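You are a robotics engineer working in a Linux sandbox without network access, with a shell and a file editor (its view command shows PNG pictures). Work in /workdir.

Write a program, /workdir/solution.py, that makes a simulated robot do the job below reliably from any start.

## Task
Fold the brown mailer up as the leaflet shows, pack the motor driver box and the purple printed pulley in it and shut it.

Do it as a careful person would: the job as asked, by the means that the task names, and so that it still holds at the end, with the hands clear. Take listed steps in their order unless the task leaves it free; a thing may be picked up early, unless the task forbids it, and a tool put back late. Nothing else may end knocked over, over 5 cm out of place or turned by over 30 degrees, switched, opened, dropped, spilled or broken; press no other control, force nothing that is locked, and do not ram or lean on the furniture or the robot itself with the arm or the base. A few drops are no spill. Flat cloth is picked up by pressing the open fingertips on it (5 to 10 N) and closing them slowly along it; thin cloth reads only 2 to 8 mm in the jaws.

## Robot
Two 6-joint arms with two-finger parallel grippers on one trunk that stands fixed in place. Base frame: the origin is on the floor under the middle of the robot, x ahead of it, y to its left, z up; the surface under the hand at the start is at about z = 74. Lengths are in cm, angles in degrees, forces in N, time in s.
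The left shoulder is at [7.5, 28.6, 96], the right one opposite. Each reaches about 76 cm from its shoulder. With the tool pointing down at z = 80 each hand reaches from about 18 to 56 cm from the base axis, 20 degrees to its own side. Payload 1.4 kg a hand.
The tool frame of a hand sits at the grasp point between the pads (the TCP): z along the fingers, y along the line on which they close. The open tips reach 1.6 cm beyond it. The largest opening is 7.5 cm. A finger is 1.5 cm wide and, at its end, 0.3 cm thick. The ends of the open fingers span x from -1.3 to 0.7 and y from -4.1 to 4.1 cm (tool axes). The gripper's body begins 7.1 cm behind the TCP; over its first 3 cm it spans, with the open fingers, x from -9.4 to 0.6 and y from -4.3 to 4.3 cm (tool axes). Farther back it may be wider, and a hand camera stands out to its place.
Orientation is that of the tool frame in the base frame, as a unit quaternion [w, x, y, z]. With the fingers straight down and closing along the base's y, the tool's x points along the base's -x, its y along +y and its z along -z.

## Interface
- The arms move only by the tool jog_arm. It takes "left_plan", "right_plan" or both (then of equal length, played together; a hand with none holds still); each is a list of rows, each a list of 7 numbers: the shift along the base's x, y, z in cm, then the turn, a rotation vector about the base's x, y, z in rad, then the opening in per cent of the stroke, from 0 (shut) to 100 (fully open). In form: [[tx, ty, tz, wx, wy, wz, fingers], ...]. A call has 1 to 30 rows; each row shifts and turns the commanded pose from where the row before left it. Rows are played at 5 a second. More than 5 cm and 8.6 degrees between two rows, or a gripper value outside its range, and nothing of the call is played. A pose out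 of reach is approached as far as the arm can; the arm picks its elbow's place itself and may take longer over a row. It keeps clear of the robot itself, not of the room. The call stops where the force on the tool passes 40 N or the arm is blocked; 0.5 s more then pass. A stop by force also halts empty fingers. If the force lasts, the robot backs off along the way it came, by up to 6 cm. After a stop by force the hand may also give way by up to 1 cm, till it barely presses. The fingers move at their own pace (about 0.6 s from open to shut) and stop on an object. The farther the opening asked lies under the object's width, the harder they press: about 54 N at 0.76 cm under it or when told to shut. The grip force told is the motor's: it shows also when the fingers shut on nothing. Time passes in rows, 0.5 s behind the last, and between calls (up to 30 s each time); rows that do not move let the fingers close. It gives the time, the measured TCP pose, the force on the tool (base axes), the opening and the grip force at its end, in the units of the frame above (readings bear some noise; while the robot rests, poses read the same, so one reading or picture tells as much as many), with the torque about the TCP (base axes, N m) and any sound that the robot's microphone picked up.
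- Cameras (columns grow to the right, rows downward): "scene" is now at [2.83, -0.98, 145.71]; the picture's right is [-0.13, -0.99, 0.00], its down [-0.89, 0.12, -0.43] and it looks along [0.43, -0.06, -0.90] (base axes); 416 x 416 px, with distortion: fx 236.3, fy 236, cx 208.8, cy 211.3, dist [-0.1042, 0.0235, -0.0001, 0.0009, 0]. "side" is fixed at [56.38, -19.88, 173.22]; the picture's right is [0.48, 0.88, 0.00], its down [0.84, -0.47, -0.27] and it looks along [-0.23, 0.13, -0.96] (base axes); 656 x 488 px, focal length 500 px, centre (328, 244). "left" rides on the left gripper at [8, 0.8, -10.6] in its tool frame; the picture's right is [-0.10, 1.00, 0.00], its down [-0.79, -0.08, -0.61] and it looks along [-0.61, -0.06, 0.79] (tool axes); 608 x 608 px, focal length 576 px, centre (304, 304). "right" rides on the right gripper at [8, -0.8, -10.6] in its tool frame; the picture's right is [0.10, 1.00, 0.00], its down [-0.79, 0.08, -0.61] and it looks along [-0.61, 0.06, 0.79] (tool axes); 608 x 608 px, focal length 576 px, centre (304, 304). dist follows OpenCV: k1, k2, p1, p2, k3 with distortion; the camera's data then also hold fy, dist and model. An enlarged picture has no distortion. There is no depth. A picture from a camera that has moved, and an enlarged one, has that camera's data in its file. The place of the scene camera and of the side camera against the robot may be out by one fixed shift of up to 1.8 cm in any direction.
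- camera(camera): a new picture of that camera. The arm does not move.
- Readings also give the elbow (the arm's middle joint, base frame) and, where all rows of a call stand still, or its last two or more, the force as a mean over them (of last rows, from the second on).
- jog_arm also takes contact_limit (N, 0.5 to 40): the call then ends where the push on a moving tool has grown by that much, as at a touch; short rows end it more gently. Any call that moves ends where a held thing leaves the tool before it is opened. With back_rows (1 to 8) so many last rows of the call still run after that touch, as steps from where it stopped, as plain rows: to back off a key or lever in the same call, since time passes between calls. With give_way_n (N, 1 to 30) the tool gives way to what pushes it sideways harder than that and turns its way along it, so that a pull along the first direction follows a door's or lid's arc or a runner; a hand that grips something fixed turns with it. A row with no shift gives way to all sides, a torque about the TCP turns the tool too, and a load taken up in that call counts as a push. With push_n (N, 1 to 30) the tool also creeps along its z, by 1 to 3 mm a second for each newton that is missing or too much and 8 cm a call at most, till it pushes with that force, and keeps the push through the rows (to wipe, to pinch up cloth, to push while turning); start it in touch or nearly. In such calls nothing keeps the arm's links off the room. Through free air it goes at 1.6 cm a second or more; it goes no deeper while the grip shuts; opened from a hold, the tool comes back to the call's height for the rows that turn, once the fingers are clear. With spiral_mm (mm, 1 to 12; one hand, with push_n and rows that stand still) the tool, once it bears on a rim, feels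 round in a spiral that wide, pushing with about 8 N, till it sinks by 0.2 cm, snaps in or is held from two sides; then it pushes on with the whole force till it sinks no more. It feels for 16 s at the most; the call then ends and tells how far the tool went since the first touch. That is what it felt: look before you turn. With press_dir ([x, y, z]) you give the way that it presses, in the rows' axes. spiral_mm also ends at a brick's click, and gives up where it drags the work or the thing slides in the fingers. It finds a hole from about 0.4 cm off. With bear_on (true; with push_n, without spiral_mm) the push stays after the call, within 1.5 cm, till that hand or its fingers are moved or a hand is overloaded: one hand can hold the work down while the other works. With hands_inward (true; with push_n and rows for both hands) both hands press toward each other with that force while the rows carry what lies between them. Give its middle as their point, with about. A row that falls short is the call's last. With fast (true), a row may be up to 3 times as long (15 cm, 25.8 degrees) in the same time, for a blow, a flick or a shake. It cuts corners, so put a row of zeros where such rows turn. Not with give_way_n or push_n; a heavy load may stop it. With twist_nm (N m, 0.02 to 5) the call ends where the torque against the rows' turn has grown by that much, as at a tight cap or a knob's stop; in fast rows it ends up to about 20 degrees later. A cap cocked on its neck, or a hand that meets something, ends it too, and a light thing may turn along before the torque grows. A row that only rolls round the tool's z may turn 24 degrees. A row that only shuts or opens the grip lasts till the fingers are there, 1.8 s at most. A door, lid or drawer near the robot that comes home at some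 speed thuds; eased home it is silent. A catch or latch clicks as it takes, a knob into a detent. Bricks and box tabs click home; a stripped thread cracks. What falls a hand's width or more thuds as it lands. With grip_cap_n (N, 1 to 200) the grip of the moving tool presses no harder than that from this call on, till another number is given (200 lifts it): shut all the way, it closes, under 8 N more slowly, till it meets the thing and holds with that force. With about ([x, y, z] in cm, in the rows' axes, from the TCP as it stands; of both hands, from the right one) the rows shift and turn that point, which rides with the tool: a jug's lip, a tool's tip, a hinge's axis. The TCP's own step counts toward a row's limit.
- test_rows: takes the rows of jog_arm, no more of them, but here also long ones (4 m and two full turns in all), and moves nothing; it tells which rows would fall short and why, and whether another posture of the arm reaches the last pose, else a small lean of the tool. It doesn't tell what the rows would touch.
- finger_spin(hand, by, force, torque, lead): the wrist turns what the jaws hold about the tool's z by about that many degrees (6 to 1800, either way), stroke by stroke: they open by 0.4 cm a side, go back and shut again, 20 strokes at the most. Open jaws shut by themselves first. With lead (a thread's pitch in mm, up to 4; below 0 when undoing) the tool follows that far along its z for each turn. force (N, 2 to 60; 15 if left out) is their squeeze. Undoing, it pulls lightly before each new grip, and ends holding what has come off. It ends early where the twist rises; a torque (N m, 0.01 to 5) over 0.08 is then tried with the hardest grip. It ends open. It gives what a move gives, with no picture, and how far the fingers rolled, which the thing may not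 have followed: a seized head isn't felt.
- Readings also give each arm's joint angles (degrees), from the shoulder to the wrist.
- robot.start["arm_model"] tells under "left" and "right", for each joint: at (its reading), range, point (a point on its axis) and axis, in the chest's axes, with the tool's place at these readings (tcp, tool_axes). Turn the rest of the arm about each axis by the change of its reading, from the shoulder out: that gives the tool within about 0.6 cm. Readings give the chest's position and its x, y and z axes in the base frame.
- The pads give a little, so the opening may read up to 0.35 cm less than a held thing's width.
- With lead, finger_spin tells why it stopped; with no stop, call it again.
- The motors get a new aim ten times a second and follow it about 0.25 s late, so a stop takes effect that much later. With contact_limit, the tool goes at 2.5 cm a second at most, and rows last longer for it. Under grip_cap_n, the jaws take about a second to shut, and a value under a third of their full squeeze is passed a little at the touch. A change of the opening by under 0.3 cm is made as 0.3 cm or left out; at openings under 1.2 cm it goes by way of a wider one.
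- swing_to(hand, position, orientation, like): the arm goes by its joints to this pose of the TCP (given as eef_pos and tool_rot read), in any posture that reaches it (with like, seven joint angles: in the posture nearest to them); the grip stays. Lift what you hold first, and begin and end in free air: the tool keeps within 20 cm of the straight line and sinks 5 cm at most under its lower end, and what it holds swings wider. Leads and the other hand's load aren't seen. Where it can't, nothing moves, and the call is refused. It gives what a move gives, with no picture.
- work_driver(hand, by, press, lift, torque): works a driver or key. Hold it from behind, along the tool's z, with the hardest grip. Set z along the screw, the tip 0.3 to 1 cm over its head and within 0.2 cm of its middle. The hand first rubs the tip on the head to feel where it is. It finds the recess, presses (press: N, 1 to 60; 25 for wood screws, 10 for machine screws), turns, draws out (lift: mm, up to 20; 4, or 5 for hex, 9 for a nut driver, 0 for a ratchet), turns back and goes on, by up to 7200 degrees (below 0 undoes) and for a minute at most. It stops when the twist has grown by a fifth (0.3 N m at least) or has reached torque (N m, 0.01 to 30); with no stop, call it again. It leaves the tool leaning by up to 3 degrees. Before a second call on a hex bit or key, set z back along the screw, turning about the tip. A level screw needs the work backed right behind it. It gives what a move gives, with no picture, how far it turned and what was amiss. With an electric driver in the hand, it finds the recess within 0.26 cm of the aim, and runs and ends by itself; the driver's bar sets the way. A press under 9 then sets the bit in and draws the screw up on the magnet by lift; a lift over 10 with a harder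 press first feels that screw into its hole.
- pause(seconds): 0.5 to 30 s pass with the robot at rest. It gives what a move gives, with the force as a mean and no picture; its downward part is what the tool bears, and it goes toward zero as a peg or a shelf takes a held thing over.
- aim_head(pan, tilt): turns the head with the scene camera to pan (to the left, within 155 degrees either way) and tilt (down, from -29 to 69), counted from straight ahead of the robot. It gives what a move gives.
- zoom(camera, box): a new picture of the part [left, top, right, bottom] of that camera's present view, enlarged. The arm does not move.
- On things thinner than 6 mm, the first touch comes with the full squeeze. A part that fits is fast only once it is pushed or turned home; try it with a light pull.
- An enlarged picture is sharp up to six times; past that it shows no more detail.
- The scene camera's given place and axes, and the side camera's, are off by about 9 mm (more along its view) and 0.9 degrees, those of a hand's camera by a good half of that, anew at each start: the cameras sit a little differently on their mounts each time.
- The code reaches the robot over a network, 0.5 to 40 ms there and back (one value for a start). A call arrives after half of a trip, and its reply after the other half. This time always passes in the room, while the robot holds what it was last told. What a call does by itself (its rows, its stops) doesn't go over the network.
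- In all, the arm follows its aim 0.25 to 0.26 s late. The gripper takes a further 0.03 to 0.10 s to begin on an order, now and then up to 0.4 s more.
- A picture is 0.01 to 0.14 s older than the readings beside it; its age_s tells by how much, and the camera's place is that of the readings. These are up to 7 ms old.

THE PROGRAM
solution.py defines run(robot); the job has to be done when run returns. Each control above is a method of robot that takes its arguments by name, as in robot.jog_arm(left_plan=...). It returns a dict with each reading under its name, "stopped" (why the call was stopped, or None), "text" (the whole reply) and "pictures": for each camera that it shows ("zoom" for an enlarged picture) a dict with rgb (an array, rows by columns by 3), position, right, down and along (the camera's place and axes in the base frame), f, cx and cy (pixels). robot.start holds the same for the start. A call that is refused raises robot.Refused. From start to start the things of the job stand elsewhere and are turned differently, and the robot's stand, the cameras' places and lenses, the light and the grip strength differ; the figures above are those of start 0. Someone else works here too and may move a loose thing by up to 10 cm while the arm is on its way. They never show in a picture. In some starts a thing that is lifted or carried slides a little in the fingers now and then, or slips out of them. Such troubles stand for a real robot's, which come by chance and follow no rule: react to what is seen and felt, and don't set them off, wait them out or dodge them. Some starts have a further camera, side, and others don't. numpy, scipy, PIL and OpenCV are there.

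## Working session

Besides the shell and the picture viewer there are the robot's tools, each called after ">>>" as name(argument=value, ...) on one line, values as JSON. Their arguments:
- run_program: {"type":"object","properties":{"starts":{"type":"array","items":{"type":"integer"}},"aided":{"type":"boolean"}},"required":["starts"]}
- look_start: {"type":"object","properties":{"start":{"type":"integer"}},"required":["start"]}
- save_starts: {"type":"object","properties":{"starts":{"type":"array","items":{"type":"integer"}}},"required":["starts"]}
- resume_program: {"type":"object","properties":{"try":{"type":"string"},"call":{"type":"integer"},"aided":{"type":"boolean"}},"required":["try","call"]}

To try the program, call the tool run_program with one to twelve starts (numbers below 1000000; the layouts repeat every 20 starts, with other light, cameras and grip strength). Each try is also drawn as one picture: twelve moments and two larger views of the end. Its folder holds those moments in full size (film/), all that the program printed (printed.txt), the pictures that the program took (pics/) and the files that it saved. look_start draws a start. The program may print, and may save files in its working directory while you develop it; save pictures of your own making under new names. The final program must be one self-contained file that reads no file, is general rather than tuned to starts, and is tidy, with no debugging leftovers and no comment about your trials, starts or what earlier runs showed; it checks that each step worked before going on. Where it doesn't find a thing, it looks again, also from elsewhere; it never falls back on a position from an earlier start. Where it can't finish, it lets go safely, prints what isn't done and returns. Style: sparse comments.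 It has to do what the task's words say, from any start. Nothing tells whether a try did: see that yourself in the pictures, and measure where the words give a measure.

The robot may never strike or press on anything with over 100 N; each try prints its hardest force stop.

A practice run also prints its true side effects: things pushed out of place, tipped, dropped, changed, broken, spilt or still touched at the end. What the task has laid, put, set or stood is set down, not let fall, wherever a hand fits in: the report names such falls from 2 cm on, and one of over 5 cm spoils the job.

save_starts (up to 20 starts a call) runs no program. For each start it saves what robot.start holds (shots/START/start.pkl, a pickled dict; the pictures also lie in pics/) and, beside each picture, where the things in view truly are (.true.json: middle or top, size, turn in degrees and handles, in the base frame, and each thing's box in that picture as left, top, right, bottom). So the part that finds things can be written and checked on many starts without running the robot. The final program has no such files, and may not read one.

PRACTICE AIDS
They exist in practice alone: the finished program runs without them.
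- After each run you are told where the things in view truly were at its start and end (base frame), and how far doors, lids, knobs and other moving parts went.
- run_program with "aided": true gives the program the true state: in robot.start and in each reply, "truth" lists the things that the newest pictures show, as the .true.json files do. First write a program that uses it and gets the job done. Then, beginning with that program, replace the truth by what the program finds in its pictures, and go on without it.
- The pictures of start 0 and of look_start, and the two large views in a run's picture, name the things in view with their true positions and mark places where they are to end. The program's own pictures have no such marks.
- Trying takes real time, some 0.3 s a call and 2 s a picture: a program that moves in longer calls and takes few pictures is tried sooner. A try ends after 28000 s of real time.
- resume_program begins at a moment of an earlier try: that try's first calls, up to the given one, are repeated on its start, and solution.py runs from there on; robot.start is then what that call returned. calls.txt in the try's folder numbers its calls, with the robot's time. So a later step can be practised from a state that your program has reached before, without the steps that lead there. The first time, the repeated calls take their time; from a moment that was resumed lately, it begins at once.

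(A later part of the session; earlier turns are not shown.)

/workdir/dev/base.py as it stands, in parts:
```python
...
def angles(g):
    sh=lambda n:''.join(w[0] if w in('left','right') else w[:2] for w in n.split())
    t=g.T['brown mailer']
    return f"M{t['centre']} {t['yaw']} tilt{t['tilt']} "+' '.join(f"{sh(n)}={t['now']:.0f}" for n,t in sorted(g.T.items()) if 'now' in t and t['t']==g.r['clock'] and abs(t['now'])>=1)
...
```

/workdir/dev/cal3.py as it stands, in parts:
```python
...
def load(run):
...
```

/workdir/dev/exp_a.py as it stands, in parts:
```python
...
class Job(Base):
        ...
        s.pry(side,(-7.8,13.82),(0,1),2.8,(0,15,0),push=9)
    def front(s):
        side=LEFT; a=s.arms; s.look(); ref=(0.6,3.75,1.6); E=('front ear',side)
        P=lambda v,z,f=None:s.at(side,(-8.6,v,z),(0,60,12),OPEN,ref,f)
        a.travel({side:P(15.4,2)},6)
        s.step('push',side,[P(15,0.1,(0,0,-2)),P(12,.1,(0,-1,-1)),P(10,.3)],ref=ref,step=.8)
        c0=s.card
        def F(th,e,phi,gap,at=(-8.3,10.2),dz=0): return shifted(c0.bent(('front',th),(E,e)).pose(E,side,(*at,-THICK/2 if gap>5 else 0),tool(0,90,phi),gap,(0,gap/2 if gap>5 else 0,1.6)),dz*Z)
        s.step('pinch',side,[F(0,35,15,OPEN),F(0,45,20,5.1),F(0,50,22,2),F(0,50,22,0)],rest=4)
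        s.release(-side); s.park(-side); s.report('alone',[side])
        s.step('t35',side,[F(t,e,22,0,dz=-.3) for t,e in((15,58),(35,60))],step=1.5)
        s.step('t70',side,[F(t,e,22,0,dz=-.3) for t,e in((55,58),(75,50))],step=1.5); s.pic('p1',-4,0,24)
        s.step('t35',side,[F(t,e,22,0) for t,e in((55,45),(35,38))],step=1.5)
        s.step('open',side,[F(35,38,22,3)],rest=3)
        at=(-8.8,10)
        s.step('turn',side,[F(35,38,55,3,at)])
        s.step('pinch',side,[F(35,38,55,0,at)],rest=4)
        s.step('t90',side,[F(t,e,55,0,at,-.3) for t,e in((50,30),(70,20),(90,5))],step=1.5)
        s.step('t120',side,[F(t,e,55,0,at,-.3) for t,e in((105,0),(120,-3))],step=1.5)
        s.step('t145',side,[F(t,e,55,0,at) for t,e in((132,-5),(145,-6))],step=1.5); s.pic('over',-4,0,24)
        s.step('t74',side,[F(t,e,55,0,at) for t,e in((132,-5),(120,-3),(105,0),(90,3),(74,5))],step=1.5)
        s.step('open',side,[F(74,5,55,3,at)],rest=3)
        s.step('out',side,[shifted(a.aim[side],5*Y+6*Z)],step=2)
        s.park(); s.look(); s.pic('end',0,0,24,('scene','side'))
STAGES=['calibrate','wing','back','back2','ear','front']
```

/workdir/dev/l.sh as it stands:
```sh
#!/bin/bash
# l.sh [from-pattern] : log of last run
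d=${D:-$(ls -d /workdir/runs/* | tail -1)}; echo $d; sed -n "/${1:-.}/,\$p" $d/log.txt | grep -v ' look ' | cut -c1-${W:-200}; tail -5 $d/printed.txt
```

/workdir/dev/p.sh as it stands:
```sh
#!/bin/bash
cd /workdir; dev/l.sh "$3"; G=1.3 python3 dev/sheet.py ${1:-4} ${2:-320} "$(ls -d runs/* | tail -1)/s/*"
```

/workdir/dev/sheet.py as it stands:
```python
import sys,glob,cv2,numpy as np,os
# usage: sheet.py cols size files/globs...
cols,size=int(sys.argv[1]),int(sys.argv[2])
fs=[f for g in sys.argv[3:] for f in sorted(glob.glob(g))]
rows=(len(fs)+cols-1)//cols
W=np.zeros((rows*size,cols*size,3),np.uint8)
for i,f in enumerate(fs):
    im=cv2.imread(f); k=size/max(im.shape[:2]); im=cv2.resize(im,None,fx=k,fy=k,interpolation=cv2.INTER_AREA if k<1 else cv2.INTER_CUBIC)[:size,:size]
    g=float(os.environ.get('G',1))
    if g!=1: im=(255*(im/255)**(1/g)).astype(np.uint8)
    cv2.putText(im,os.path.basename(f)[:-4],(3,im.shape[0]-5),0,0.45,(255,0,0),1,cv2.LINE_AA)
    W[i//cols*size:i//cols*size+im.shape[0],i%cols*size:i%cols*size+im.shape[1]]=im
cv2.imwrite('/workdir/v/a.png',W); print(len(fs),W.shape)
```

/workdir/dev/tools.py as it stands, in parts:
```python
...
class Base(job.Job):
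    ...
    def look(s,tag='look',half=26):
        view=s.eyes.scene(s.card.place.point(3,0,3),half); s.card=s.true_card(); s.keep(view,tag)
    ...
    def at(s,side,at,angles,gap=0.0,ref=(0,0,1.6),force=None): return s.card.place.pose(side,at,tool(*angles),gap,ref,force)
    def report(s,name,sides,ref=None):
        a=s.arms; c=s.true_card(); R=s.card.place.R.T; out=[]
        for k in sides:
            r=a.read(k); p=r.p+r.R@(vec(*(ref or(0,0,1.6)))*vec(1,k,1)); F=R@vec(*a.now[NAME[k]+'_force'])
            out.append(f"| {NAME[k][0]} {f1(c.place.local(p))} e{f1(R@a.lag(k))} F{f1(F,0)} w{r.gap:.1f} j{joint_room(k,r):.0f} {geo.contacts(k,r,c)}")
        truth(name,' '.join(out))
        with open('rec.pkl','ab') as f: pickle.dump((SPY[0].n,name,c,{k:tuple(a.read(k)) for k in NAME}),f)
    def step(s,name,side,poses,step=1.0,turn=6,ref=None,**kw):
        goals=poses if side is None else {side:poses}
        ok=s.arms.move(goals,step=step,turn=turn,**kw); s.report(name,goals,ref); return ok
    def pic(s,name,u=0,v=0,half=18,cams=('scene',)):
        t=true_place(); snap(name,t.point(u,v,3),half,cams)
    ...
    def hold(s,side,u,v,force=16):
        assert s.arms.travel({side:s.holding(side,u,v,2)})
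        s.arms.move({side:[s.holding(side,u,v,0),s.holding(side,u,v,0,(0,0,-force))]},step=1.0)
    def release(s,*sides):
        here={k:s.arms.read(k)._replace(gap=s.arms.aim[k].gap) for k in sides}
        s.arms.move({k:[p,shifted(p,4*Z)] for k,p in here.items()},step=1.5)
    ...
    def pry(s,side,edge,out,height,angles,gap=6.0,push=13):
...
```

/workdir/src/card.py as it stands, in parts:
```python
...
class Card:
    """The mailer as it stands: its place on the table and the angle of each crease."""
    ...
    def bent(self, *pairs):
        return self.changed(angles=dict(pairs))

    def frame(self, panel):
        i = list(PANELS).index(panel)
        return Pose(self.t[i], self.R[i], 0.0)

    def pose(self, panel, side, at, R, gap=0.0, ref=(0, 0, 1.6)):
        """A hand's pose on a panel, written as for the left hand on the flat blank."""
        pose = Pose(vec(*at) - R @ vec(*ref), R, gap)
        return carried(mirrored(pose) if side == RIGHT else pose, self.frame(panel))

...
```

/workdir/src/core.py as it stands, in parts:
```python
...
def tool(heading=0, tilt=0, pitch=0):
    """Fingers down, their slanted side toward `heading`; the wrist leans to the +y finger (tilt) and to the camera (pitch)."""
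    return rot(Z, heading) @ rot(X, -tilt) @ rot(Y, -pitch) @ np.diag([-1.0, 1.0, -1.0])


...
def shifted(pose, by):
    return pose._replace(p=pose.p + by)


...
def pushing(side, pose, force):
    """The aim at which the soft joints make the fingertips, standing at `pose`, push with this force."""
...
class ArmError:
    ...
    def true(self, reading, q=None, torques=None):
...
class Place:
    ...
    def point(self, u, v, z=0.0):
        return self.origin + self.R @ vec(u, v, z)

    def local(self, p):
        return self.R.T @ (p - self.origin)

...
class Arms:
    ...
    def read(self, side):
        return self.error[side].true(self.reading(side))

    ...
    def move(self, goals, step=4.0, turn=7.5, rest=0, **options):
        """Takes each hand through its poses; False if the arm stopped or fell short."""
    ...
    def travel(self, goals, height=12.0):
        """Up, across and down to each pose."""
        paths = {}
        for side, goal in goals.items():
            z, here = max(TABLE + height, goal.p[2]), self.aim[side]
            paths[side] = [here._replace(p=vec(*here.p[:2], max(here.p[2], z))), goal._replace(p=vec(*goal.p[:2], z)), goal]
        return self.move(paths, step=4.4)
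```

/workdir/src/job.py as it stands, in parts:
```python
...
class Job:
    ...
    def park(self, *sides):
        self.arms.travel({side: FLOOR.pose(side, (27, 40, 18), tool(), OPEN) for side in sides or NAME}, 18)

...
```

```bash
cd /workdir; cp dev/exp.py dev/exp_b.py; cat > dev/exp.py <<'E'
from tools import *
W=('wing',RIGHT)
class Job(Base):
    def wing(s):
        s.look(); side=RIGHT
        s.hold(-side,16.5,5,24); s.look()
        s.pry(side,(17.7,13.1),(0,1),2.8,(0,15,0))
        s.release(-side); s.look()
    def G(s,card,back,e,base=0,gap=0,v=9.2,out=0):
        return card.bent(('back',back),('lid',0),('base',base),(W,e)).pose(W,RIGHT,(17.8,v+out,0),tool(0,90,0),gap)
    def back(s):
        side=RIGHT; a=s.arms; s.hold(-side,-1.5,2); s.look(); c=s.card
        P=lambda v,z,g,f=None:s.at(side,(17.8,v,z),(0,42,0),g,(0,g/2+.3,1.6),f)
        a.travel({side:P(14.7,2,5)})
        s.step('push',side,[P(14.4,0.1,5,(0,0,-2)),P(11.5,.1,5,(0,-1,-1)),P(9.6,.3,4)],step=.8)
        s.step('close',side,[P(9.4,.5,2),P(9.2,.6,1)],rest=2)
        s.step('pinch',side,[s.G(c,0,48)],rest=4)
        s.step('t30',side,[s.G(c,t,e) for t,e in((15,45),(30,42))],step=1.5)
        s.step('t65',side,[s.G(c,t,e) for t,e in((48,40),(65,38))],step=1.5)
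        s.step('t45',side,[s.G(c,45,38)],step=1.5)
        s.release(-side); s.park(-side); s.report('alone',[side])
    def carry(s):
        side=RIGHT; c=Card(32,2,0); a=s.arms
        s.step('lift',side,[shifted(a.aim[side],10*Z)],step=1.5,rest=3); s.pic('hang',4,0,26)
        s.step('carry',side,[shifted(s.G(c,40,35),10*Z),s.G(c,40,35)],step=1.5,turn=4)
        s.step('down',side,[s.G(c,32,32)])
        s.step('open',side,[s.G(c,32,32,gap=4)],rest=3)
        s.step('out',side,[s.G(c,32,32,gap=4,out=6)],step=2); s.look()
    def over(s):
        side=RIGHT; a=s.arms; s.hold(-side,0,17.5); s.look()
        def F(t,v=5.2,below=0,angles=(0,50,10)): return s.at(side,(WALL_U+18.5*cos(t)+below*sin(t),v,18.5*sin(t)-below*cos(t)),angles)
        t=s.card.angles['back']
        a.move({side:F(t,14,5)}); s.step('under',side,[F(t,5.2,5)],step=2)
        s.step('t60',side,[F(t,below=2.5) for t in(45,60)],step=2)
        s.step('t90',side,[F(75,below=1.5),F(90,below=.7)],step=2)
        s.step('t120',side,[F(t,angles=(0,40,0)) for t in(105,120)],step=2)
        s.step('t148',side,[F(t,angles=(0,30,-10)) for t in(135,148)],step=2); s.pic('over',0,0,26)
        s.step('t70',side,[F(t,angles=(0,40,0)) for t in(130,110,90)]+[F(70,below=2),F(60,below=3),F(60,14,3)],step=3)
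        s.release(-side); s.park(-side); s.look(); s.pic('end',4,0,26)
STAGES=['calibrate','wing','back','carry','over']
E
grep -h -A12 '"leaflet' shots/8/pics/000_scene.true.json shots/8/*.true.json 2>/dev/null | tr -d ' \n' | cut -c1-500; ls shots | head -30
```

```text
0
1
10
11
12
13
14
15
16
17
18
19
2
3
4
5
6
7
8
9
```

>>> resume_program(try="runs/034_start8", call=65, aided=true)

```text
start 8: the program ran to its end; ended at 136 s after 37 calls; force stops 0; side effects: none; picture: runs/036_start8/film.png
truly, at the start (base frame, cm): brown mailer middle [32.0, 5.8, 74.1], turned -90.0 degrees; motor driver box middle [43.2, 34.7, 74.9], turned -47.0 degrees; brown mailer inside top [32.4, 5.8, 74.3], turned -90.0 degrees; purple printed pulley middle [44.1, -18.9, 74.8], turned 173.0 degrees; brown mailer right front ear middle [23.7, -5.5, 74.1], turned to -0.0 degrees (shut 90.0, open 0.0); brown mailer right outer wall middle [31.9, -6.5, 74.1], turned to -0.0 degrees (shut 90.0, open 0.0); brown mailer right wall top middle [31.9, -9.8, 74.1], turned to 0.0 degrees (shut 90.0, open 0.0); brown mailer right inner wall middle [31.9, -13.0, 74.1], turned to 0.0 degrees (shut 90.0, open 0.0); brown mailer front wall middle [23.7, 5.9, 74.1], turned to 0.0 degrees (shut 90.0, open 0.0); brown mailer right back ear middle [40.1, -5.6, 74.1], turned to 0.0 degrees (shut 90.0, open 0.0); brown mailer back wall middle [40.4, 5.7, 74.1], turned to -0.0 degrees (shut 90.0, open 0.0); brown mailer right lid wing middle [48.5, -4.7, 74.1], turned to 0.0 degrees (shut 90.0, open 0.0); brown mailer left front ear middle [23.9, 17.2, 74.1], turned to -0.0 degrees (shut 90.0, open 0.0); brown mailer left outer wall middle [32.1, 18.1, 74.1], turned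 to -0.0 degrees (shut 90.0, open 0.0); brown mailer lid middle [48.6, 5.7, 74.1], turned to -0.0 degrees (shut 90.0, open 0.0); brown mailer left back ear middle [40.3, 17.1, 74.1], turned to 0.0 degrees (shut 90.0, open 0.0)
truly, at the end (base frame, cm): brown mailer middle [29.2, 0.5, 74.2], turned -91.0 degrees; motor driver box middle [43.2, 34.7, 74.9], turned -47.0 degrees; brown mailer inside top [29.6, 0.5, 74.3], turned -91.0 degrees; purple printed pulley middle [44.1, -18.9, 74.8], turned 173.0 degrees; brown mailer right lid wing middle [37.9, -9.6, 84.9], turned to 32.4 degrees (shut 90.0, open 0.0); brown mailer tuck flap middle [42.0, 0.3, 91.6], turned to 1.5 degrees (shut 90.0, open 0.0); brown mailer right back ear middle [35.7, -11.0, 76.7], turned to -1.2 degrees (shut 90.0, open 0.0); brown mailer lid middle [39.0, 0.4, 84.4], turned to 1.2 degrees (shut 90.0, open 0.0); brown mailer back wall middle [35.8, 0.4, 76.9], turned to 66.1 degrees (shut 90.0, open 0.0); brown mailer right wall top middle [29.0, -15.1, 74.2], turned to -0.0 degrees (shut 90.0, open 0.0); brown mailer right outer wall middle [29.1, -11.8, 74.2], turned to 0.0 degrees (shut 90.0, open 0.0); brown mailer right inner wall middle [29.0, -18.3, 74.2], turned to 0.0 degrees (shut 90.0, open 0.0); brown mailer left lid wing middle [39.5, 10.7, 84.3], turned to -11.4 degrees (shut 90.0, open 0.0); teal t-shirt middle [56.9, -37.0, 77.5], its own corners (two of the hem, then the upper outer ends) [[48.8, -36.6, 74.2], [56.4, -34.7, 74.1], [58.5, -46.9, 74.1], [50.8, -29.7, 74.3]], the middle of its top edge [66.1, -42.3, 74.2], 17% lying open; brown mailer left inner wall middle [29.4, 19.3, 74.1], turned to 0.2 degrees (shut 90.0, open 0.0); brown mailer left wall top middle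 [29.4, 16.1, 74.2], turned to -0.2 degrees (shut 90.0, open 0.0)
truly, parts that move: brown mailer right front ear turns from 90 (shut) to 0 (open) degrees: -0 at the start, -0 to -0 on the way, 0 at the end; brown mailer right outer wall turns from 90 (shut) to 0 (open) degrees: -0 at the start, -0 to 0.9 on the way, 0 at the end; brown mailer right wall top turns from 90 (shut) to 0 (open) degrees: 0 at the start, 0 to 0 on the way, -0 at the end; brown mailer right inner wall turns from 90 (shut) to 0 (open) degrees: 0 at the start, 0 to 0 on the way, 0 at the end; brown mailer front wall turns from 90 (shut) to 0 (open) degrees: 0 at the start, 0 to 0.8 on the way, 0.8 at the end; brown mailer right back ear turns from 90 (shut) to 0 (open) degrees: 0 at the start, -1.2 to 0 on the way, -1.2 at the end; brown mailer back wall turns from 90 (shut) to 0 (open) degrees: -0 at the start, -0 to 113.3 on the way, 66.1 at the end; brown mailer right lid wing turns from 90 (shut) to 0 (open) degrees: 0 at the start, 0 to 47.4 on the way, 32.4 at the end
```

```bash
cd /workdir; dev/p.sh 3 380
```

```text
/workdir/runs/036_start8
nearest checkpoint 0.10000000000000053
resumed after wing 65
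70 push: M32.0,5.8,-1 Rwing=40 | r 17.7,-8.0,2.0 e-0.1,-0.1,0.2 F-3,-2,0 w4.0 j38 f+/Rwing*@3
71 close: M32.0,5.8,0 Rwing=47 | r 17.7,-8.9,1.4 e0.1,0.0,0.3 F-0,-0,0 w1.0 j38 f+/Rwing*@3
72 pinch: | r 17.7,-9.1,1.2 e0.1,0.1,0.3 F2,-1,1 w0.2 j39 f+/Rwing*@3 f-/Rwing*@2
73 t30: back=21 lid=10 Rwing=43 | r 15.8,-9.2,6.4 e0.2,-0.0,-0.6 F5,0,-2 w0.2 j53 f+/Rwing*@2 f-/Rwing*@1
74 t65: back=57 lid=7 Rwing=40 | r 10.1,-9.3,11.3 e0.2,-0.1,-0.3 F2,1,-0 w0.2 j29 f+/Rwing*@1 f-/Rwing0.2@2
75 t45: back=41 lid=5 | r 13.5,-9.3,9.3 e-0.1,-0.1,-0.0 F-1,-1,-4 w0.2 j54 f+/Rwing*@2 f-/Rwing0.1@2
77 alone: M31.9,5.8,0 | r 13.6,-9.3,9.3 e-0.1,-0.1,-0.1 F-0,-1,-0 w0.2 j54 f+/Rwing*@1 f-/Rwing0.2@2
78 =back: M31.9,5.8,0 back=40 lid=5 Rwing=39 
CK back call 78 clock 100 real 37
79 lift: M33.9,6.1,-11 z5.8 t23 back=24 lid=0 Rwing=24 | r 13.1,-7.2,18.7 e-0.1,-0.0,-0.6 F-0,1,-1 w0.2 j54 
81 carry: M29.5,0.4,0 z0.2 t2 back=34 lid=5 Rwing=35 | r 14.5,-9.3,8.7 e-0.1,0.0,0.2 F0,1,1 w0.2 j42 f+/Rwing*@1
82 down: M29.4,0.5,0 back=29 lid=3 Rwing=32 | r 15.6,-9.4,7.2 e-0.3,0.1,0.0 F-3,0,3 w0.2 j37 f+/Rwing*@2 f-/Rwing0.0@2
83 open: M29.3,0.5,0 back=22 lid=1 | r 15.8,-9.3,7.3 e-0.2,0.2,0.1 F-1,0,1 w4.0 j37 f+/Rwing*@2
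84 out: | r 14.2,-14.4,9.6 e-0.1,0.1,-0.3 F1,1,-2 w4.0 j32 
86 =carry: M29.3,0.5,0 back=22 Rwing=32 
CK carry call 86 clock 110 real 12
91 under: | r 24.2,-5.2,2.6 e-0.2,0.0,0.2 F-8,-3,3 w0.0 j44 f-/tuck0.3@5
92 t60: M29.3,0.6,0 z1.6 t7 back=46 Linner=2 Louter=2 Ltop=2 lid=6 | r 17.3,-5.4,14.7 e0.5,-0.1,-0.1 F5,1,-1 w0.0 j46 f+/tuck*@1 f-/tuck*@1
93 t90: M29.3,0.6,0 z1.3 t6 back=82 lid=9 | r 6.9,-5.4,18.5 e0.8,-0.1,-0.0 F3,-0,0 w0.0 j49 f+/tuck*@1 f-/tuck*@2
94 t120: M29.2,0.5,-1 back=113 Lwing=-11 Louter=-0 Ltop=-0 | r -3.1,-5.1,16.4 e0.6,0.2,0.3 F3,1,1 w0.0 j52 f+/tuck*@0 f-/tuck*@0
95 t148: Lbe=-2 lid=15 | r -9.6,-5.0,10.4 e0.5,0.4,0.6 F2,-0,2 w0.0 j47 f+/lid*@5 f+/tuck*@6 f-/lid0.3@5 f-/tuck*@6
97 t70: back=66 lid=1 | r 17.6,-13.6,14.4 e-0.0,0.0,-0.1 F-2,0,1 w0.0 j41 
102 =over: M29.2,0.5,-1 back=66 Lwing=-11 Rwing=32 tuck=2 
CK over call 102 clock 136 real 29
3 (380, 1140, 3)
```

View /workdir/v/a.png

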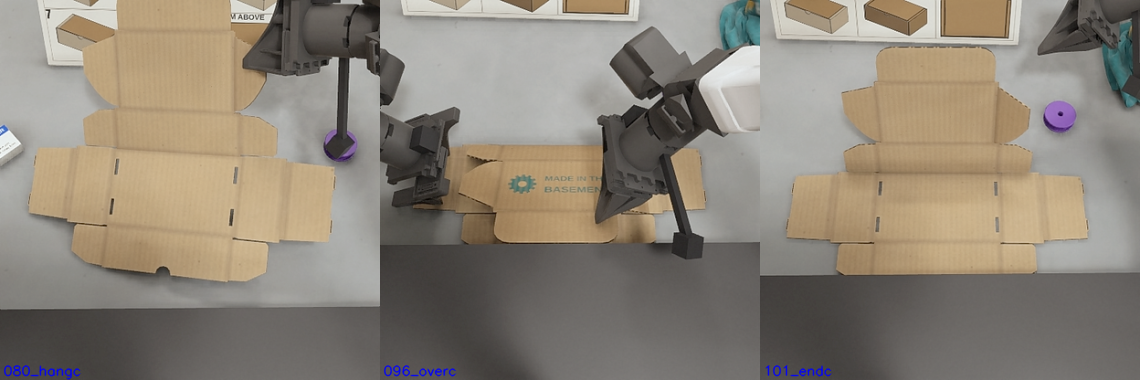

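```bash
cd /workdir
python3 - <<'E'
s=open('dev/exp.py').read()
s=s.replace("STAGES=['calibrate','wing','back','carry','over']",'''    def front(s):
        a=s.arms; s.look(); c=s.card; t=c.angles['back']
        a.move({RIGHT:s.G(c,t,35,gap=6,out=6)}); s.step('in',RIGHT,[s.G(c,t,35,gap=6)],step=2)
        s.step('pinch',RIGHT,[s.G(c,t,35)],rest=4)
        s.step('tilt',RIGHT,[s.G(c,60,35,15),s.G(c,57,35,35)],step=2); s.pic('tilt',0,0,26)
        def L(base,front,gap=0,out=0,side=0):
            return c.bent(('base',base),('front',front)).pose('front',LEFT,(-6.3-out,4.5,-side),rot(Y,-90)@tool(-90,0,15),gap)
        log(a.travel({LEFT:L(35,30,OPEN,7,1.2)},18))
        s.step('in',LEFT,[L(35,30,OPEN,0,1.2)],step=2)
        s.step('pinch',LEFT,[L(35,30,3,0,.5),L(35,30)],rest=4); s.pic('pinch',0,0,26)
        def both(name,states): s.step(name,None,{LEFT:[L(b,f) for b,f,k in states],RIGHT:[s.G(c,k,38,b) for b,f,k in states]},step=1.5,turn=5)
        both('t90',[(18,60,60),(0,90,60)])
        both('t143',[(-12,108,58),(-24,126,56),(-36,144,55)]); s.pic('over',0,0,26)
        both('t75',[(-24,126,56),(-12,105,60),(0,85,65),(0,72,66)])
        s.step('open',None,{LEFT:[L(0,72,4)],RIGHT:[s.G(c,66,38,gap=4)]},rest=3)
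        s.step('out',None,{LEFT:[L(0,72,4,7)],RIGHT:[s.G(c,66,38,gap=4,out=6)]},step=2); s.park(); s.look(); s.pic('end',0,0,26)
STAGES=['calibrate','wing','back','carry','over','front']''')
open('dev/exp.py','w').write(s)
E
```

```text
(no output)
```

>>> resume_program(try="runs/036_start8", call=102, aided=true)

```text
start 8: the program ran to its end; ended at 164 s after 20 calls; force stops 1, the hardest at 46 N; side effects: none; picture: runs/037_start8/film.png
truly, at the start (base frame, cm): brown mailer middle [32.0, 5.8, 74.1], turned -90.0 degrees; motor driver box middle [43.2, 34.7, 74.9], turned -47.0 degrees; brown mailer inside top [32.4, 5.8, 74.3], turned -90.0 degrees; purple printed pulley middle [44.1, -18.9, 74.8], turned 173.0 degrees; brown mailer right front ear middle [23.7, -5.5, 74.1], turned to -0.0 degrees (shut 90.0, open 0.0); brown mailer right outer wall middle [31.9, -6.5, 74.1], turned to -0.0 degrees (shut 90.0, open 0.0); brown mailer right wall top middle [31.9, -9.8, 74.1], turned to 0.0 degrees (shut 90.0, open 0.0); brown mailer right inner wall middle [31.9, -13.0, 74.1], turned to 0.0 degrees (shut 90.0, open 0.0); brown mailer front wall middle [23.7, 5.9, 74.1], turned to 0.0 degrees (shut 90.0, open 0.0); brown mailer right back ear middle [40.1, -5.6, 74.1], turned to 0.0 degrees (shut 90.0, open 0.0); brown mailer back wall middle [40.4, 5.7, 74.1], turned to -0.0 degrees (shut 90.0, open 0.0); brown mailer right lid wing middle [48.5, -4.7, 74.1], turned to 0.0 degrees (shut 90.0, open 0.0); brown mailer left front ear middle [23.9, 17.2, 74.1], turned to -0.0 degrees (shut 90.0, open 0.0); brown mailer left outer wall middle [32.1, 18.1, 74.1], turned to -0.0 degrees (shut 90.0, open 0.0); brown mailer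 lid middle [48.6, 5.7, 74.1], turned to -0.0 degrees (shut 90.0, open 0.0); brown mailer left back ear middle [40.3, 17.1, 74.1], turned to 0.0 degrees (shut 90.0, open 0.0)
truly, at the end (base frame, cm): brown mailer middle [31.0, 0.6, 74.1], turned -90.0 degrees; motor driver box middle [43.2, 34.7, 74.9], turned -47.0 degrees; brown mailer inside top [31.4, 0.6, 74.3], turned -90.0 degrees; purple printed pulley middle [44.1, -18.9, 74.8], turned 173.0 degrees; brown mailer left inner wall middle [31.1, 19.5, 74.3], turned to 0.2 degrees (shut 90.0, open 0.0); brown mailer left wall top middle [31.1, 16.2, 74.2], turned to -0.3 degrees (shut 90.0, open 0.0); brown mailer right inner wall middle [31.0, -18.2, 74.2], turned to 0.0 degrees (shut 90.0, open 0.0); brown mailer left front ear middle [24.4, 12.0, 76.7], turned to -1.4 degrees (shut 90.0, open 0.0); brown mailer left outer wall middle [31.1, 12.9, 74.2], turned to 0.7 degrees (shut 90.0, open 0.0); brown mailer left lid wing middle [41.4, 10.9, 84.2], turned to -11.4 degrees (shut 90.0, open 0.0); brown mailer right wall top middle [31.0, -14.9, 74.2], turned to -0.0 degrees (shut 90.0, open 0.0); brown mailer left back ear middle [37.7, 12.0, 76.7], turned to -1.5 degrees (shut 90.0, open 0.0); brown mailer right front ear middle [24.4, -10.7, 76.7], turned to 0.4 degrees (shut 90.0, open 0.0); brown mailer right outer wall middle [31.0, -11.7, 74.2], turned to 0.2 degrees (shut 90.0, open 0.0); teal t-shirt middle [56.9, -37.0, 77.5], its own corners (two of the hem, then the upper outer ends) [[48.8, -36.6, 74.2], [56.4, -34.7, 74.1], [58.5, -46.9, 74.1], [50.8, -29.7, 74.3]], the middle of its top edge [66.1, -42.3, 74.2], 17% lying open; brown mailer right lid wing middle [39.8, -9.3, 84.9], turned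 to 37.3 degrees (shut 90.0, open 0.0)
truly, parts that move: brown mailer right front ear turns from 90 (shut) to 0 (open) degrees: -0 at the start, -0 to 0.4 on the way, 0.4 at the end; brown mailer right outer wall turns from 90 (shut) to 0 (open) degrees: -0 at the start, -0 to 0.9 on the way, 0.2 at the end; brown mailer right wall top turns from 90 (shut) to 0 (open) degrees: 0 at the start, 0 to 0 on the way, -0 at the end; brown mailer right inner wall turns from 90 (shut) to 0 (open) degrees: 0 at the start, 0 to 0 on the way, 0 at the end; brown mailer front wall turns from 90 (shut) to 0 (open) degrees: 0 at the start, 0 to 120.6 on the way, 64 at the end; brown mailer right back ear turns from 90 (shut) to 0 (open) degrees: 0 at the start, -1.2 to 0 on the way, -1.2 at the end; brown mailer back wall turns from 90 (shut) to 0 (open) degrees: -0 at the start, -0 to 113.3 on the way, 66 at the end; brown mailer right lid wing turns from 90 (shut) to 0 (open) degrees: 0 at the start, 0 to 47.4 on the way, 37.3 at the end
```

```bash
cd /workdir; dev/p.sh 4 330
```

```text
/workdir/runs/037_start8
nearest checkpoint 0.10000000000000853
resumed after over 102
105 in: M29.2,0.5,-1 back=66 Lwing=-11 Rwing=32 | r 9.7,-9.0,11.7 e-0.2,0.0,-0.0 F-1,-1,2 w6.0 j21 
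106 pinch: M29.3,0.4,-1 Rwing=35 | r 9.6,-8.9,11.8 e-0.1,0.0,0.0 F-0,-1,1 w0.2 j21 f+/Rwing*@2 f-/Rwing0.1@2
107 tilt: M30.1,0.6,-1 z3.1 t35 back=58 | r 15.6,-9.0,5.5 e-0.2,0.2,0.2 F-4,-0,1 w0.2 j39 
True
   !! 110 148.8 None ["left OOR: row 3 (row 3: the arm would meet the robot's body; short by 0.4 cm and 0.0 degrees)"]
110 in: | l -6.4,4.0,9.2 e0.0,0.0,0.0 F-0,-0,2 w7.5 j34 
   !! 111 149.5 None ["left OOR: row 1 (row 1: the arm would meet the robot's body; short by 0.9 cm and 0.0 degrees)"]
111 pinch: | l -6.7,4.3,8.8 e0.0,0.0,0.0 F-0,-2,2 w6.0 j33 
113 t90: M29.8,0.4,-2 front=88 Rwing=38 | l -5.4,4.3,3.5 e0.6,-0.2,2.4 F-4,5,22 w0.2 j46 f+/front0.0@1 f-/front*@1 | r 10.8,-8.8,11.3 e0.2,-0.1,0.1 F2,-1,0 w0.2 j30 f+/Rwing*@2 f-/Rwing0.2@3
   !! 114 154.3 None ['right OOR: row 9 (row 9: joint 3, 4 at its end (1 is at the shoulder); short by 0.9 cm and 4.0 degrees)', 'the left forearm leant on something, up to 16 N']
114 t143: M28.6,-0.6,-7 z1.5 t14 back=54 front=121 Lfe=-3 Louter=2 lid=10 tuck=-4 | l -3.9,4.4,3.5 e0.0,0.0,0.0 F-6,1,14 w0.2 j44 f+/front*@1 f-/front0.3@0 | r 7.8,-8.6,15.4 e0.0,0.0,0.0 F9,2,-6 w0.2 
   !! 116 156.2 stopped in row 7 (left hand): the force on the tool passed its limit at 46 N (the readings are from after the stop); the commanded pose is now the measured one ['the left forearm leant
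116 t75: M29.9,-0.1,2 z0.9 t6 back=69 front=99 Louter=0 lid=1 tuck=-1 | l -5.0,4.2,3.8 e0.0,0.0,0.0 F-2,1,2 w0.2 j47 f+/front*@1 f-/front0.1@0 | r 7.7,-8.7,13.9 e0.0,0.0,0.0 F1,-0,-2 w0.2 j14 
117 open: M31.0,0.6,0 back=66 front=64 | l -6.7,4.6,1.1 e0.7,0.1,0.1 F-1,-1,8 w4.0 j32 f-/T+0.2 | r 7.8,-9.0,12.6 e-0.1,0.3,0.8 F-1,0,0 w4.0 j21 f+/Rwing*@2
   !! 118 159.2 None ["left OOR: row 2 (row 2: the arm would meet the robot's body; short by 1.1 cm and 0.0 degrees)"]
118 out: | l -7.0,5.2,2.7 e0.0,0.0,0.0 F4,-0,-1 w4.0 j32  | r 6.3,-11.2,13.4 e0.0,0.0,0.0 F3,1,-5 w4.0 j19 f+/Rwing0.3@0
122 =front: M31.0,0.6,0 back=66? front=64? Lbe=-2 Lwing=-11 Rwing=37 
CK front call 122 clock 164 real 47
4 (330, 1320, 3)
```

View /workdir/v/a.png

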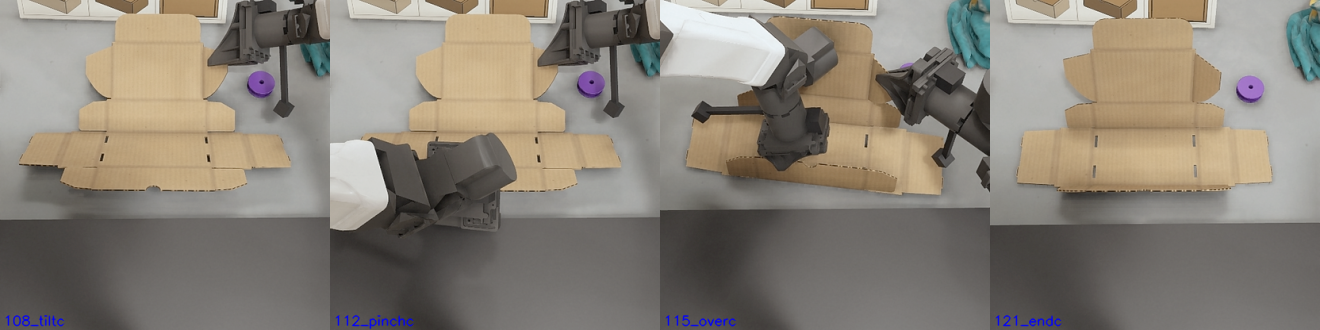

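```bash
cd /workdir; ls shots/10 shots/10/pics; python3 - <<'E'
import json,glob
for s in (10,4,8):
    for f in glob.glob(f'shots/{s}/**/*.true.json',recursive=True):
        d=json.load(open(f)); L=d if isinstance(d,list) else d.get('things',d)
        print(s,f.split('/')[-1],[t['name'] for t in L if 'mailer ' not in t['name']])
E
G=1.2 python3 dev/sheet.py 3 440 "shots/10/pics/*_s*.png" ; ls runs/037_start8/film | head -20
```

```text
shots/10:
pics
start.pkl

shots/10/pics:
000_left.json
000_left.png
000_left.true.json
000_right.json
000_right.png
000_right.true.json
000_scene.json
000_scene.png
000_scene.true.json
000_side.json
000_side.png
000_side.true.json
10 000_side.true.json ['brown mailer', 'motor driver box', 'purple printed pulley']
10 000_scene.true.json ['brown mailer', 'motor driver box', 'purple printed pulley']
10 000_right.true.json ['brown mailer', 'motor driver box', 'purple printed pulley']
10 000_left.true.json ['brown mailer', 'motor driver box', 'purple printed pulley']
4 000_side.true.json ['brown mailer', 'motor driver box', 'purple printed pulley']
4 000_scene.true.json ['brown mailer', 'motor driver box', 'purple printed pulley']
4 000_right.true.json ['brown mailer', 'motor driver box', 'purple printed pulley']
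4 000_left.true.json ['brown mailer', 'motor driver box', 'purple printed pulley']
8 000_side.true.json ['brown mailer', 'motor driver box', 'purple printed pulley']
8 000_scene.true.json ['brown mailer', 'motor driver box', 'purple printed pulley']
8 000_right.true.json ['brown mailer', 'motor driver box', 'purple printed pulley']
8 000_left.true.json ['brown mailer', 'motor driver box', 'purple printed pulley']
2 (440, 1320, 3)
00_74s.png
01_79s.png
02_86s.png
03_99s.png
04_105s.png
05_114s.png
06_120s.png
07_129s.png
08_136s.png
09_152s.png
10_163s.png
11_164s.png
```

View /workdir/runs/037_start8/film.png

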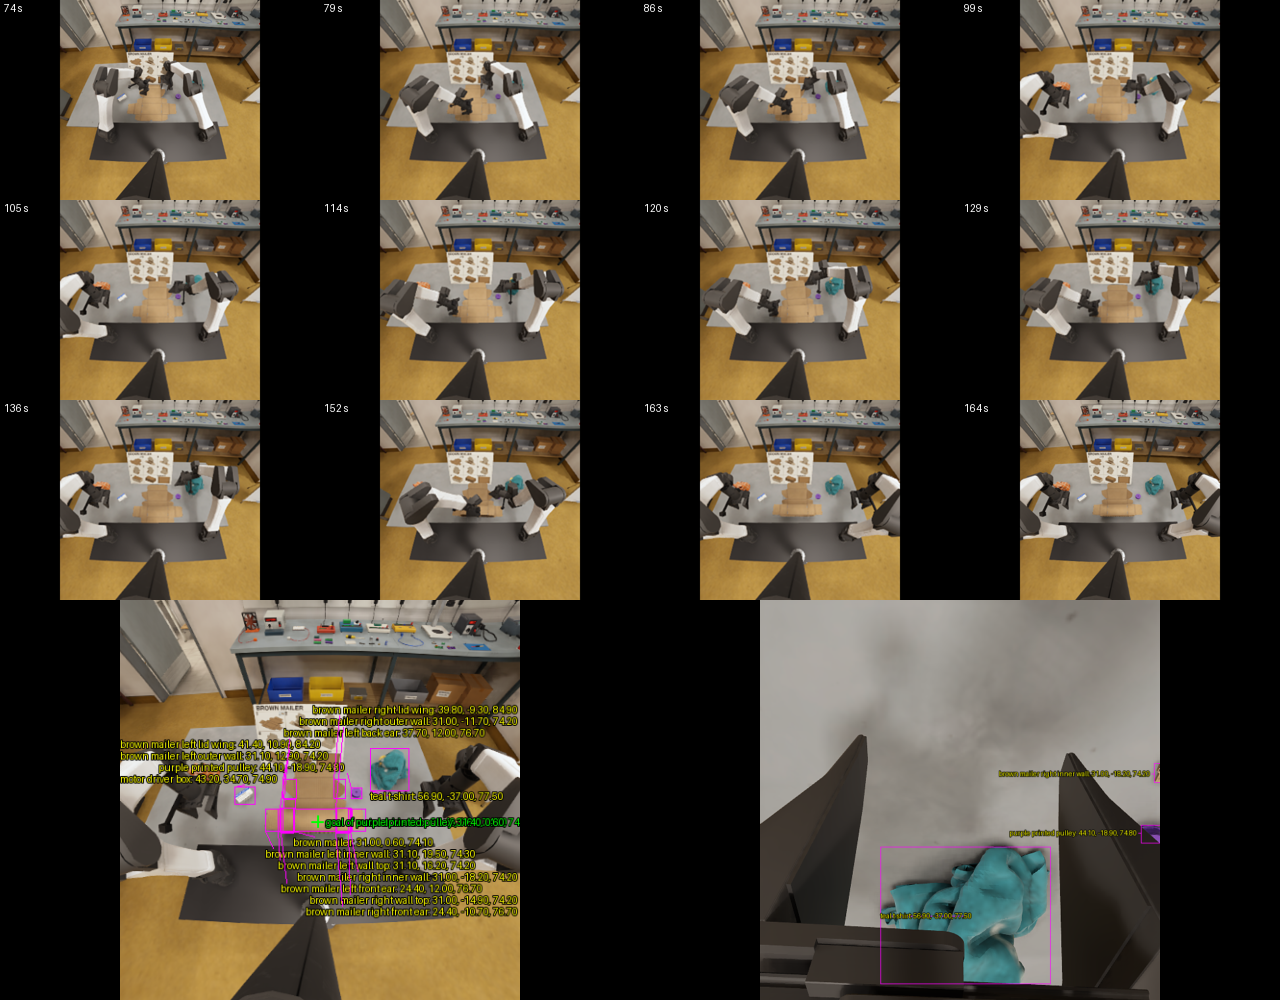

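```bash
cd /workdir
python3 - <<'E'
s=open('dev/exp.py').read()
s=s.replace("STAGES=['calibrate','wing','back','carry','over','front']",'''    def grip_front(s,front,gap=0,out=0,force=0):
        p=s.card.bent(('front',front)).pose('front',RIGHT,(-6.7-out,5.5,0),rot(Y,-90)@tool(-90,0,28),gap)
        return pushing(RIGHT,p,-force*Z)
    def take(s):
        a=s.arms; s.look()
        a.travel({RIGHT:s.grip_front(80,OPEN,7)},16); s.step('in',RIGHT,[s.grip_front(78,OPEN)],step=2)
        s.step('pinch',RIGHT,[s.grip_front(75)],rest=4); s.H=s.grip_front(75,force=6); s.step('press',RIGHT,[s.H]); s.look()
    def ears(s,side):
        a=s.arms
        for wall,sign,angles in(('front',-1,(-90,0,35)),('back',1,(0,48,0))):
            E=(wall+' ear',side)
            def P(e,up=0,out=0):
                p=s.card.bent((E,e)).frame(E); at=s.card.place.local(p.p+p.R@vec(sign*7.9,side*12.6,-.6))*vec(1,side,1)
                return s.at(side,at+up*Z+out*Y,angles)
            a.travel({side:P(-25,2,5)},9); s.step('start',side,[P(-25)],step=2)
            s.step('e60',side,[P(e) for e in(0,30,60)],step=1.5)
            s.step('e125',side,[P(e) for e in(85,105,125)],step=1.5)
            s.step('out',side,[P(100,1,2),P(100,5,7)],step=3)
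        s.look(); s.pic('ears',0,4*side,18)
    def rolled(s,side,angle):
        o=s.card.place.point(0,-side*SIDE_V); R=rot(s.card.place.R[:,0],side*angle)
        return Pose(o+R@(s.H.p-o),R@s.H.R,s.H.gap)
    def crease(s,side):
        a=s.arms; I=('inner',side); c=s.card
        P=lambda v,z,g,f=None:s.at(side,(-1,v,z),(0,42,0),g,(0,g/2+.3,1.6),f)
        def G(outer,roll,gap=0,out=0): return c.bent((('outer',side),outer),(('top',side),roll/2),(I,roll/2)).pose(I,side,(-1,16.7+out,0),tool(0,90,0),gap)
        a.travel({side:P(24,2,5)},9); s.step('roll',-side,[s.rolled(side,8)],turn=4); s.pic('roll',0,4*side,22)
        s.step('under',side,[P(23,.3,5),P(19,.3,5)],step=1.5); s.step('down',-side,[s.H],turn=4)
        s.step('in',side,[P(17,.4,5),P(16.7,.6,3),P(16.5,.8,1)],rest=2)
        s.step('pinch',side,[G(0,48)],rest=4)
        s.step('r90',side,[G(0,70),G(0,100)],step=1.5)
        s.step('open',side,[G(0,80),G(0,80,3)],rest=3); s.step('out',side,[G(0,80,3,7)],step=2)
        def F(r,up=0): return s.at(side,(-1,15.5+4.6*cos(r)+.5*sin(r),.6+4.6*sin(r)-.5*cos(r)+up),(0,20,0))
        s.step('behind',side,[s.at(side,(-1,21,8),(0,20,0)),s.at(side,(-1,21,3.5),(0,20,0))],step=2.5)
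        s.step('r120',side,[F(70),F(95),F(120)],step=1.5)
        s.step('r170',side,[F(145),F(168)],step=1.5); s.pic('over',0,4*side,18)
        s.step('off',side,[F(140),F(110),F(80),F(70,6)],step=2.5); s.look(); s.pic('creased',0,4*side,18)
    def lock(s,side):
        a=s.arms
        def P(v,z,tilt,g): return s.at(side,(-.5,v,z),(0,tilt,0),g,(0,g/2,1.6))
        s.step('roll',None,{-side:[s.rolled(side,8)],side:[P(22,5,48,OPEN)]},step=2,turn=4)
        s.step('under',side,[P(18,.8,48,OPEN),P(14,.6,48,OPEN)],step=1.5); s.step('down',-side,[s.H],turn=4)
        O=lambda t,r=3.8:P(SIDE_V+r*cos(t)+.2*sin(t),.14+r*sin(t)-.2*cos(t),48,OPEN)
        s.step('o50',side,[O(25),O(50)],step=1.2)
        s.step('o90',side,[O(70),O(90)],step=1.2); s.pic('o90',0,4*side,14)
        def V(roll,r=3.6):
            h=(180-roll)/2; return P(SIDE_V+.2,6-r,h,2*r*sin(h)+1.0)
        s.step('v100',side,[V(85),V(100)],rest=2)
        s.step('v140',side,[V(120),V(140)],rest=2); s.pic('v140',0,4*side,14)
        s.step('v170',side,[V(155,4),V(170,4.4)],rest=2)
        s.step('shut',side,[s.at(side,(-.5,9,1.5),(0,0,0),0)],rest=5); s.pic('shut',0,4*side,14)
        s.step('open',side,[s.at(side,(-.5,9,1.5),(0,0,0),4)],rest=3); s.look()
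STAGES=['calibrate','wing','back','carry','over','front','take',('ears',LEFT),('crease',LEFT),('lock',LEFT)]''')
open('dev/exp.py','w').write(s)
E
```

```text
(no output)
```

>>> resume_program(try="runs/037_start8", call=122, aided=true)

```text
start 8: the program ran to its end; ended at 232 s after 53 calls; force stops 1, the hardest at 46 N; side effects: post box front is still touched; post box left roll is still touched; post box left inner is still touched; picture: runs/038_start8/film.png
truly, at the start (base frame, cm): brown mailer middle [32.0, 5.8, 74.1], turned -90.0 degrees; motor driver box middle [43.2, 34.7, 74.9], turned -47.0 degrees; brown mailer inside top [32.4, 5.8, 74.3], turned -90.0 degrees; purple printed pulley middle [44.1, -18.9, 74.8], turned 173.0 degrees; brown mailer right front ear middle [23.7, -5.5, 74.1], turned to -0.0 degrees (shut 90.0, open 0.0); brown mailer right outer wall middle [31.9, -6.5, 74.1], turned to -0.0 degrees (shut 90.0, open 0.0); brown mailer right wall top middle [31.9, -9.8, 74.1], turned to 0.0 degrees (shut 90.0, open 0.0); brown mailer right inner wall middle [31.9, -13.0, 74.1], turned to 0.0 degrees (shut 90.0, open 0.0); brown mailer front wall middle [23.7, 5.9, 74.1], turned to 0.0 degrees (shut 90.0, open 0.0); brown mailer right back ear middle [40.1, -5.6, 74.1], turned to 0.0 degrees (shut 90.0, open 0.0); brown mailer back wall middle [40.4, 5.7, 74.1], turned to -0.0 degrees (shut 90.0, open 0.0); brown mailer right lid wing middle [48.5, -4.7, 74.1], turned to 0.0 degrees (shut 90.0, open 0.0); brown mailer left front ear middle [23.9, 17.2, 74.1], turned to -0.0 degrees (shut 90.0, open 0.0); brown mailer left outer wall middle [32.1, 18.1, 74.1], turned to -0.0 degrees (shut 90.0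, open 0.0); brown mailer lid middle [48.6, 5.7, 74.1], turned to -0.0 degrees (shut 90.0, open 0.0); brown mailer left back ear middle [40.3, 17.1, 74.1], turned to 0.0 degrees (shut 90.0, open 0.0)
truly, at the end (base frame, cm): brown mailer middle [31.4, -0.3, 74.2], turned -92.0 degrees; motor driver box middle [43.2, 34.7, 74.9], turned -47.0 degrees; brown mailer inside top [31.8, -0.3, 74.4], turned -92.0 degrees; purple printed pulley middle [44.1, -18.9, 74.8], turned 173.0 degrees; brown mailer left outer wall middle [31.6, 10.3, 76.9], turned to 65.4 degrees (shut 90.0, open 0.0); brown mailer left front ear middle [27.8, 9.2, 77.5], turned to 81.4 degrees (shut 90.0, open 0.0); brown mailer left wall top middle [31.7, 11.6, 79.9], turned to 6.6 degrees (shut 90.0, open 0.0); brown mailer left inner wall middle [31.6, 9.3, 81.8], turned to 75.0 degrees (shut 90.0, open 0.0); brown mailer right front ear middle [24.9, -11.5, 76.9], turned to 0.4 degrees (shut 90.0, open 0.0); brown mailer front wall middle [25.2, -0.1, 77.0], turned to 76.0 degrees (shut 90.0, open 0.0); brown mailer left back ear middle [37.2, 9.3, 77.8], turned to 71.6 degrees (shut 90.0, open 0.0); brown mailer right outer wall middle [31.0, -12.6, 74.2], turned to 0.8 degrees (shut 90.0, open 0.0); brown mailer right wall top middle [30.9, -15.9, 74.3], turned to 0.7 degrees (shut 90.0, open 0.0); brown mailer back wall middle [38.7, -0.5, 76.5], turned to 49.0 degrees (shut 90.0, open 0.0); brown mailer right inner wall middle [30.8, -19.1, 74.4], turned to 0.0 degrees (shut 90.0, open 0.0); brown mailer right back ear middle [38.3, -11.9, 76.4], turned to -1.1 degrees (shut 90.0, open 0.0)
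truly, parts that move: brown mailer right front ear turns from 90 (shut) to 0 (open) degrees: -0 at the start, -0 to 0.4 on the way, 0.4 at the end; brown mailer right outer wall turns from 90 (shut) to 0 (open) degrees: -0 at the start, -0 to 2.6 on the way, 0.8 at the end; brown mailer right wall top turns from 90 (shut) to 0 (open) degrees: 0 at the start, 0 to 0.7 on the way, 0.7 at the end; brown mailer right inner wall turns from 90 (shut) to 0 (open) degrees: 0 at the start, 0 to 0 on the way, 0 at the end; brown mailer front wall turns from 90 (shut) to 0 (open) degrees: 0 at the start, 0 to 120.6 on the way, 76 at the end; brown mailer right back ear turns from 90 (shut) to 0 (open) degrees: 0 at the start, -1.2 to 0 on the way, -1.1 at the end; brown mailer back wall turns from 90 (shut) to 0 (open) degrees: -0 at the start, -0 to 72.9 on the way, 49 at the end; brown mailer right lid wing turns from 90 (shut) to 0 (open) degrees: 0 at the start, 0 to 39.2 on the way, 37.3 at the end
```

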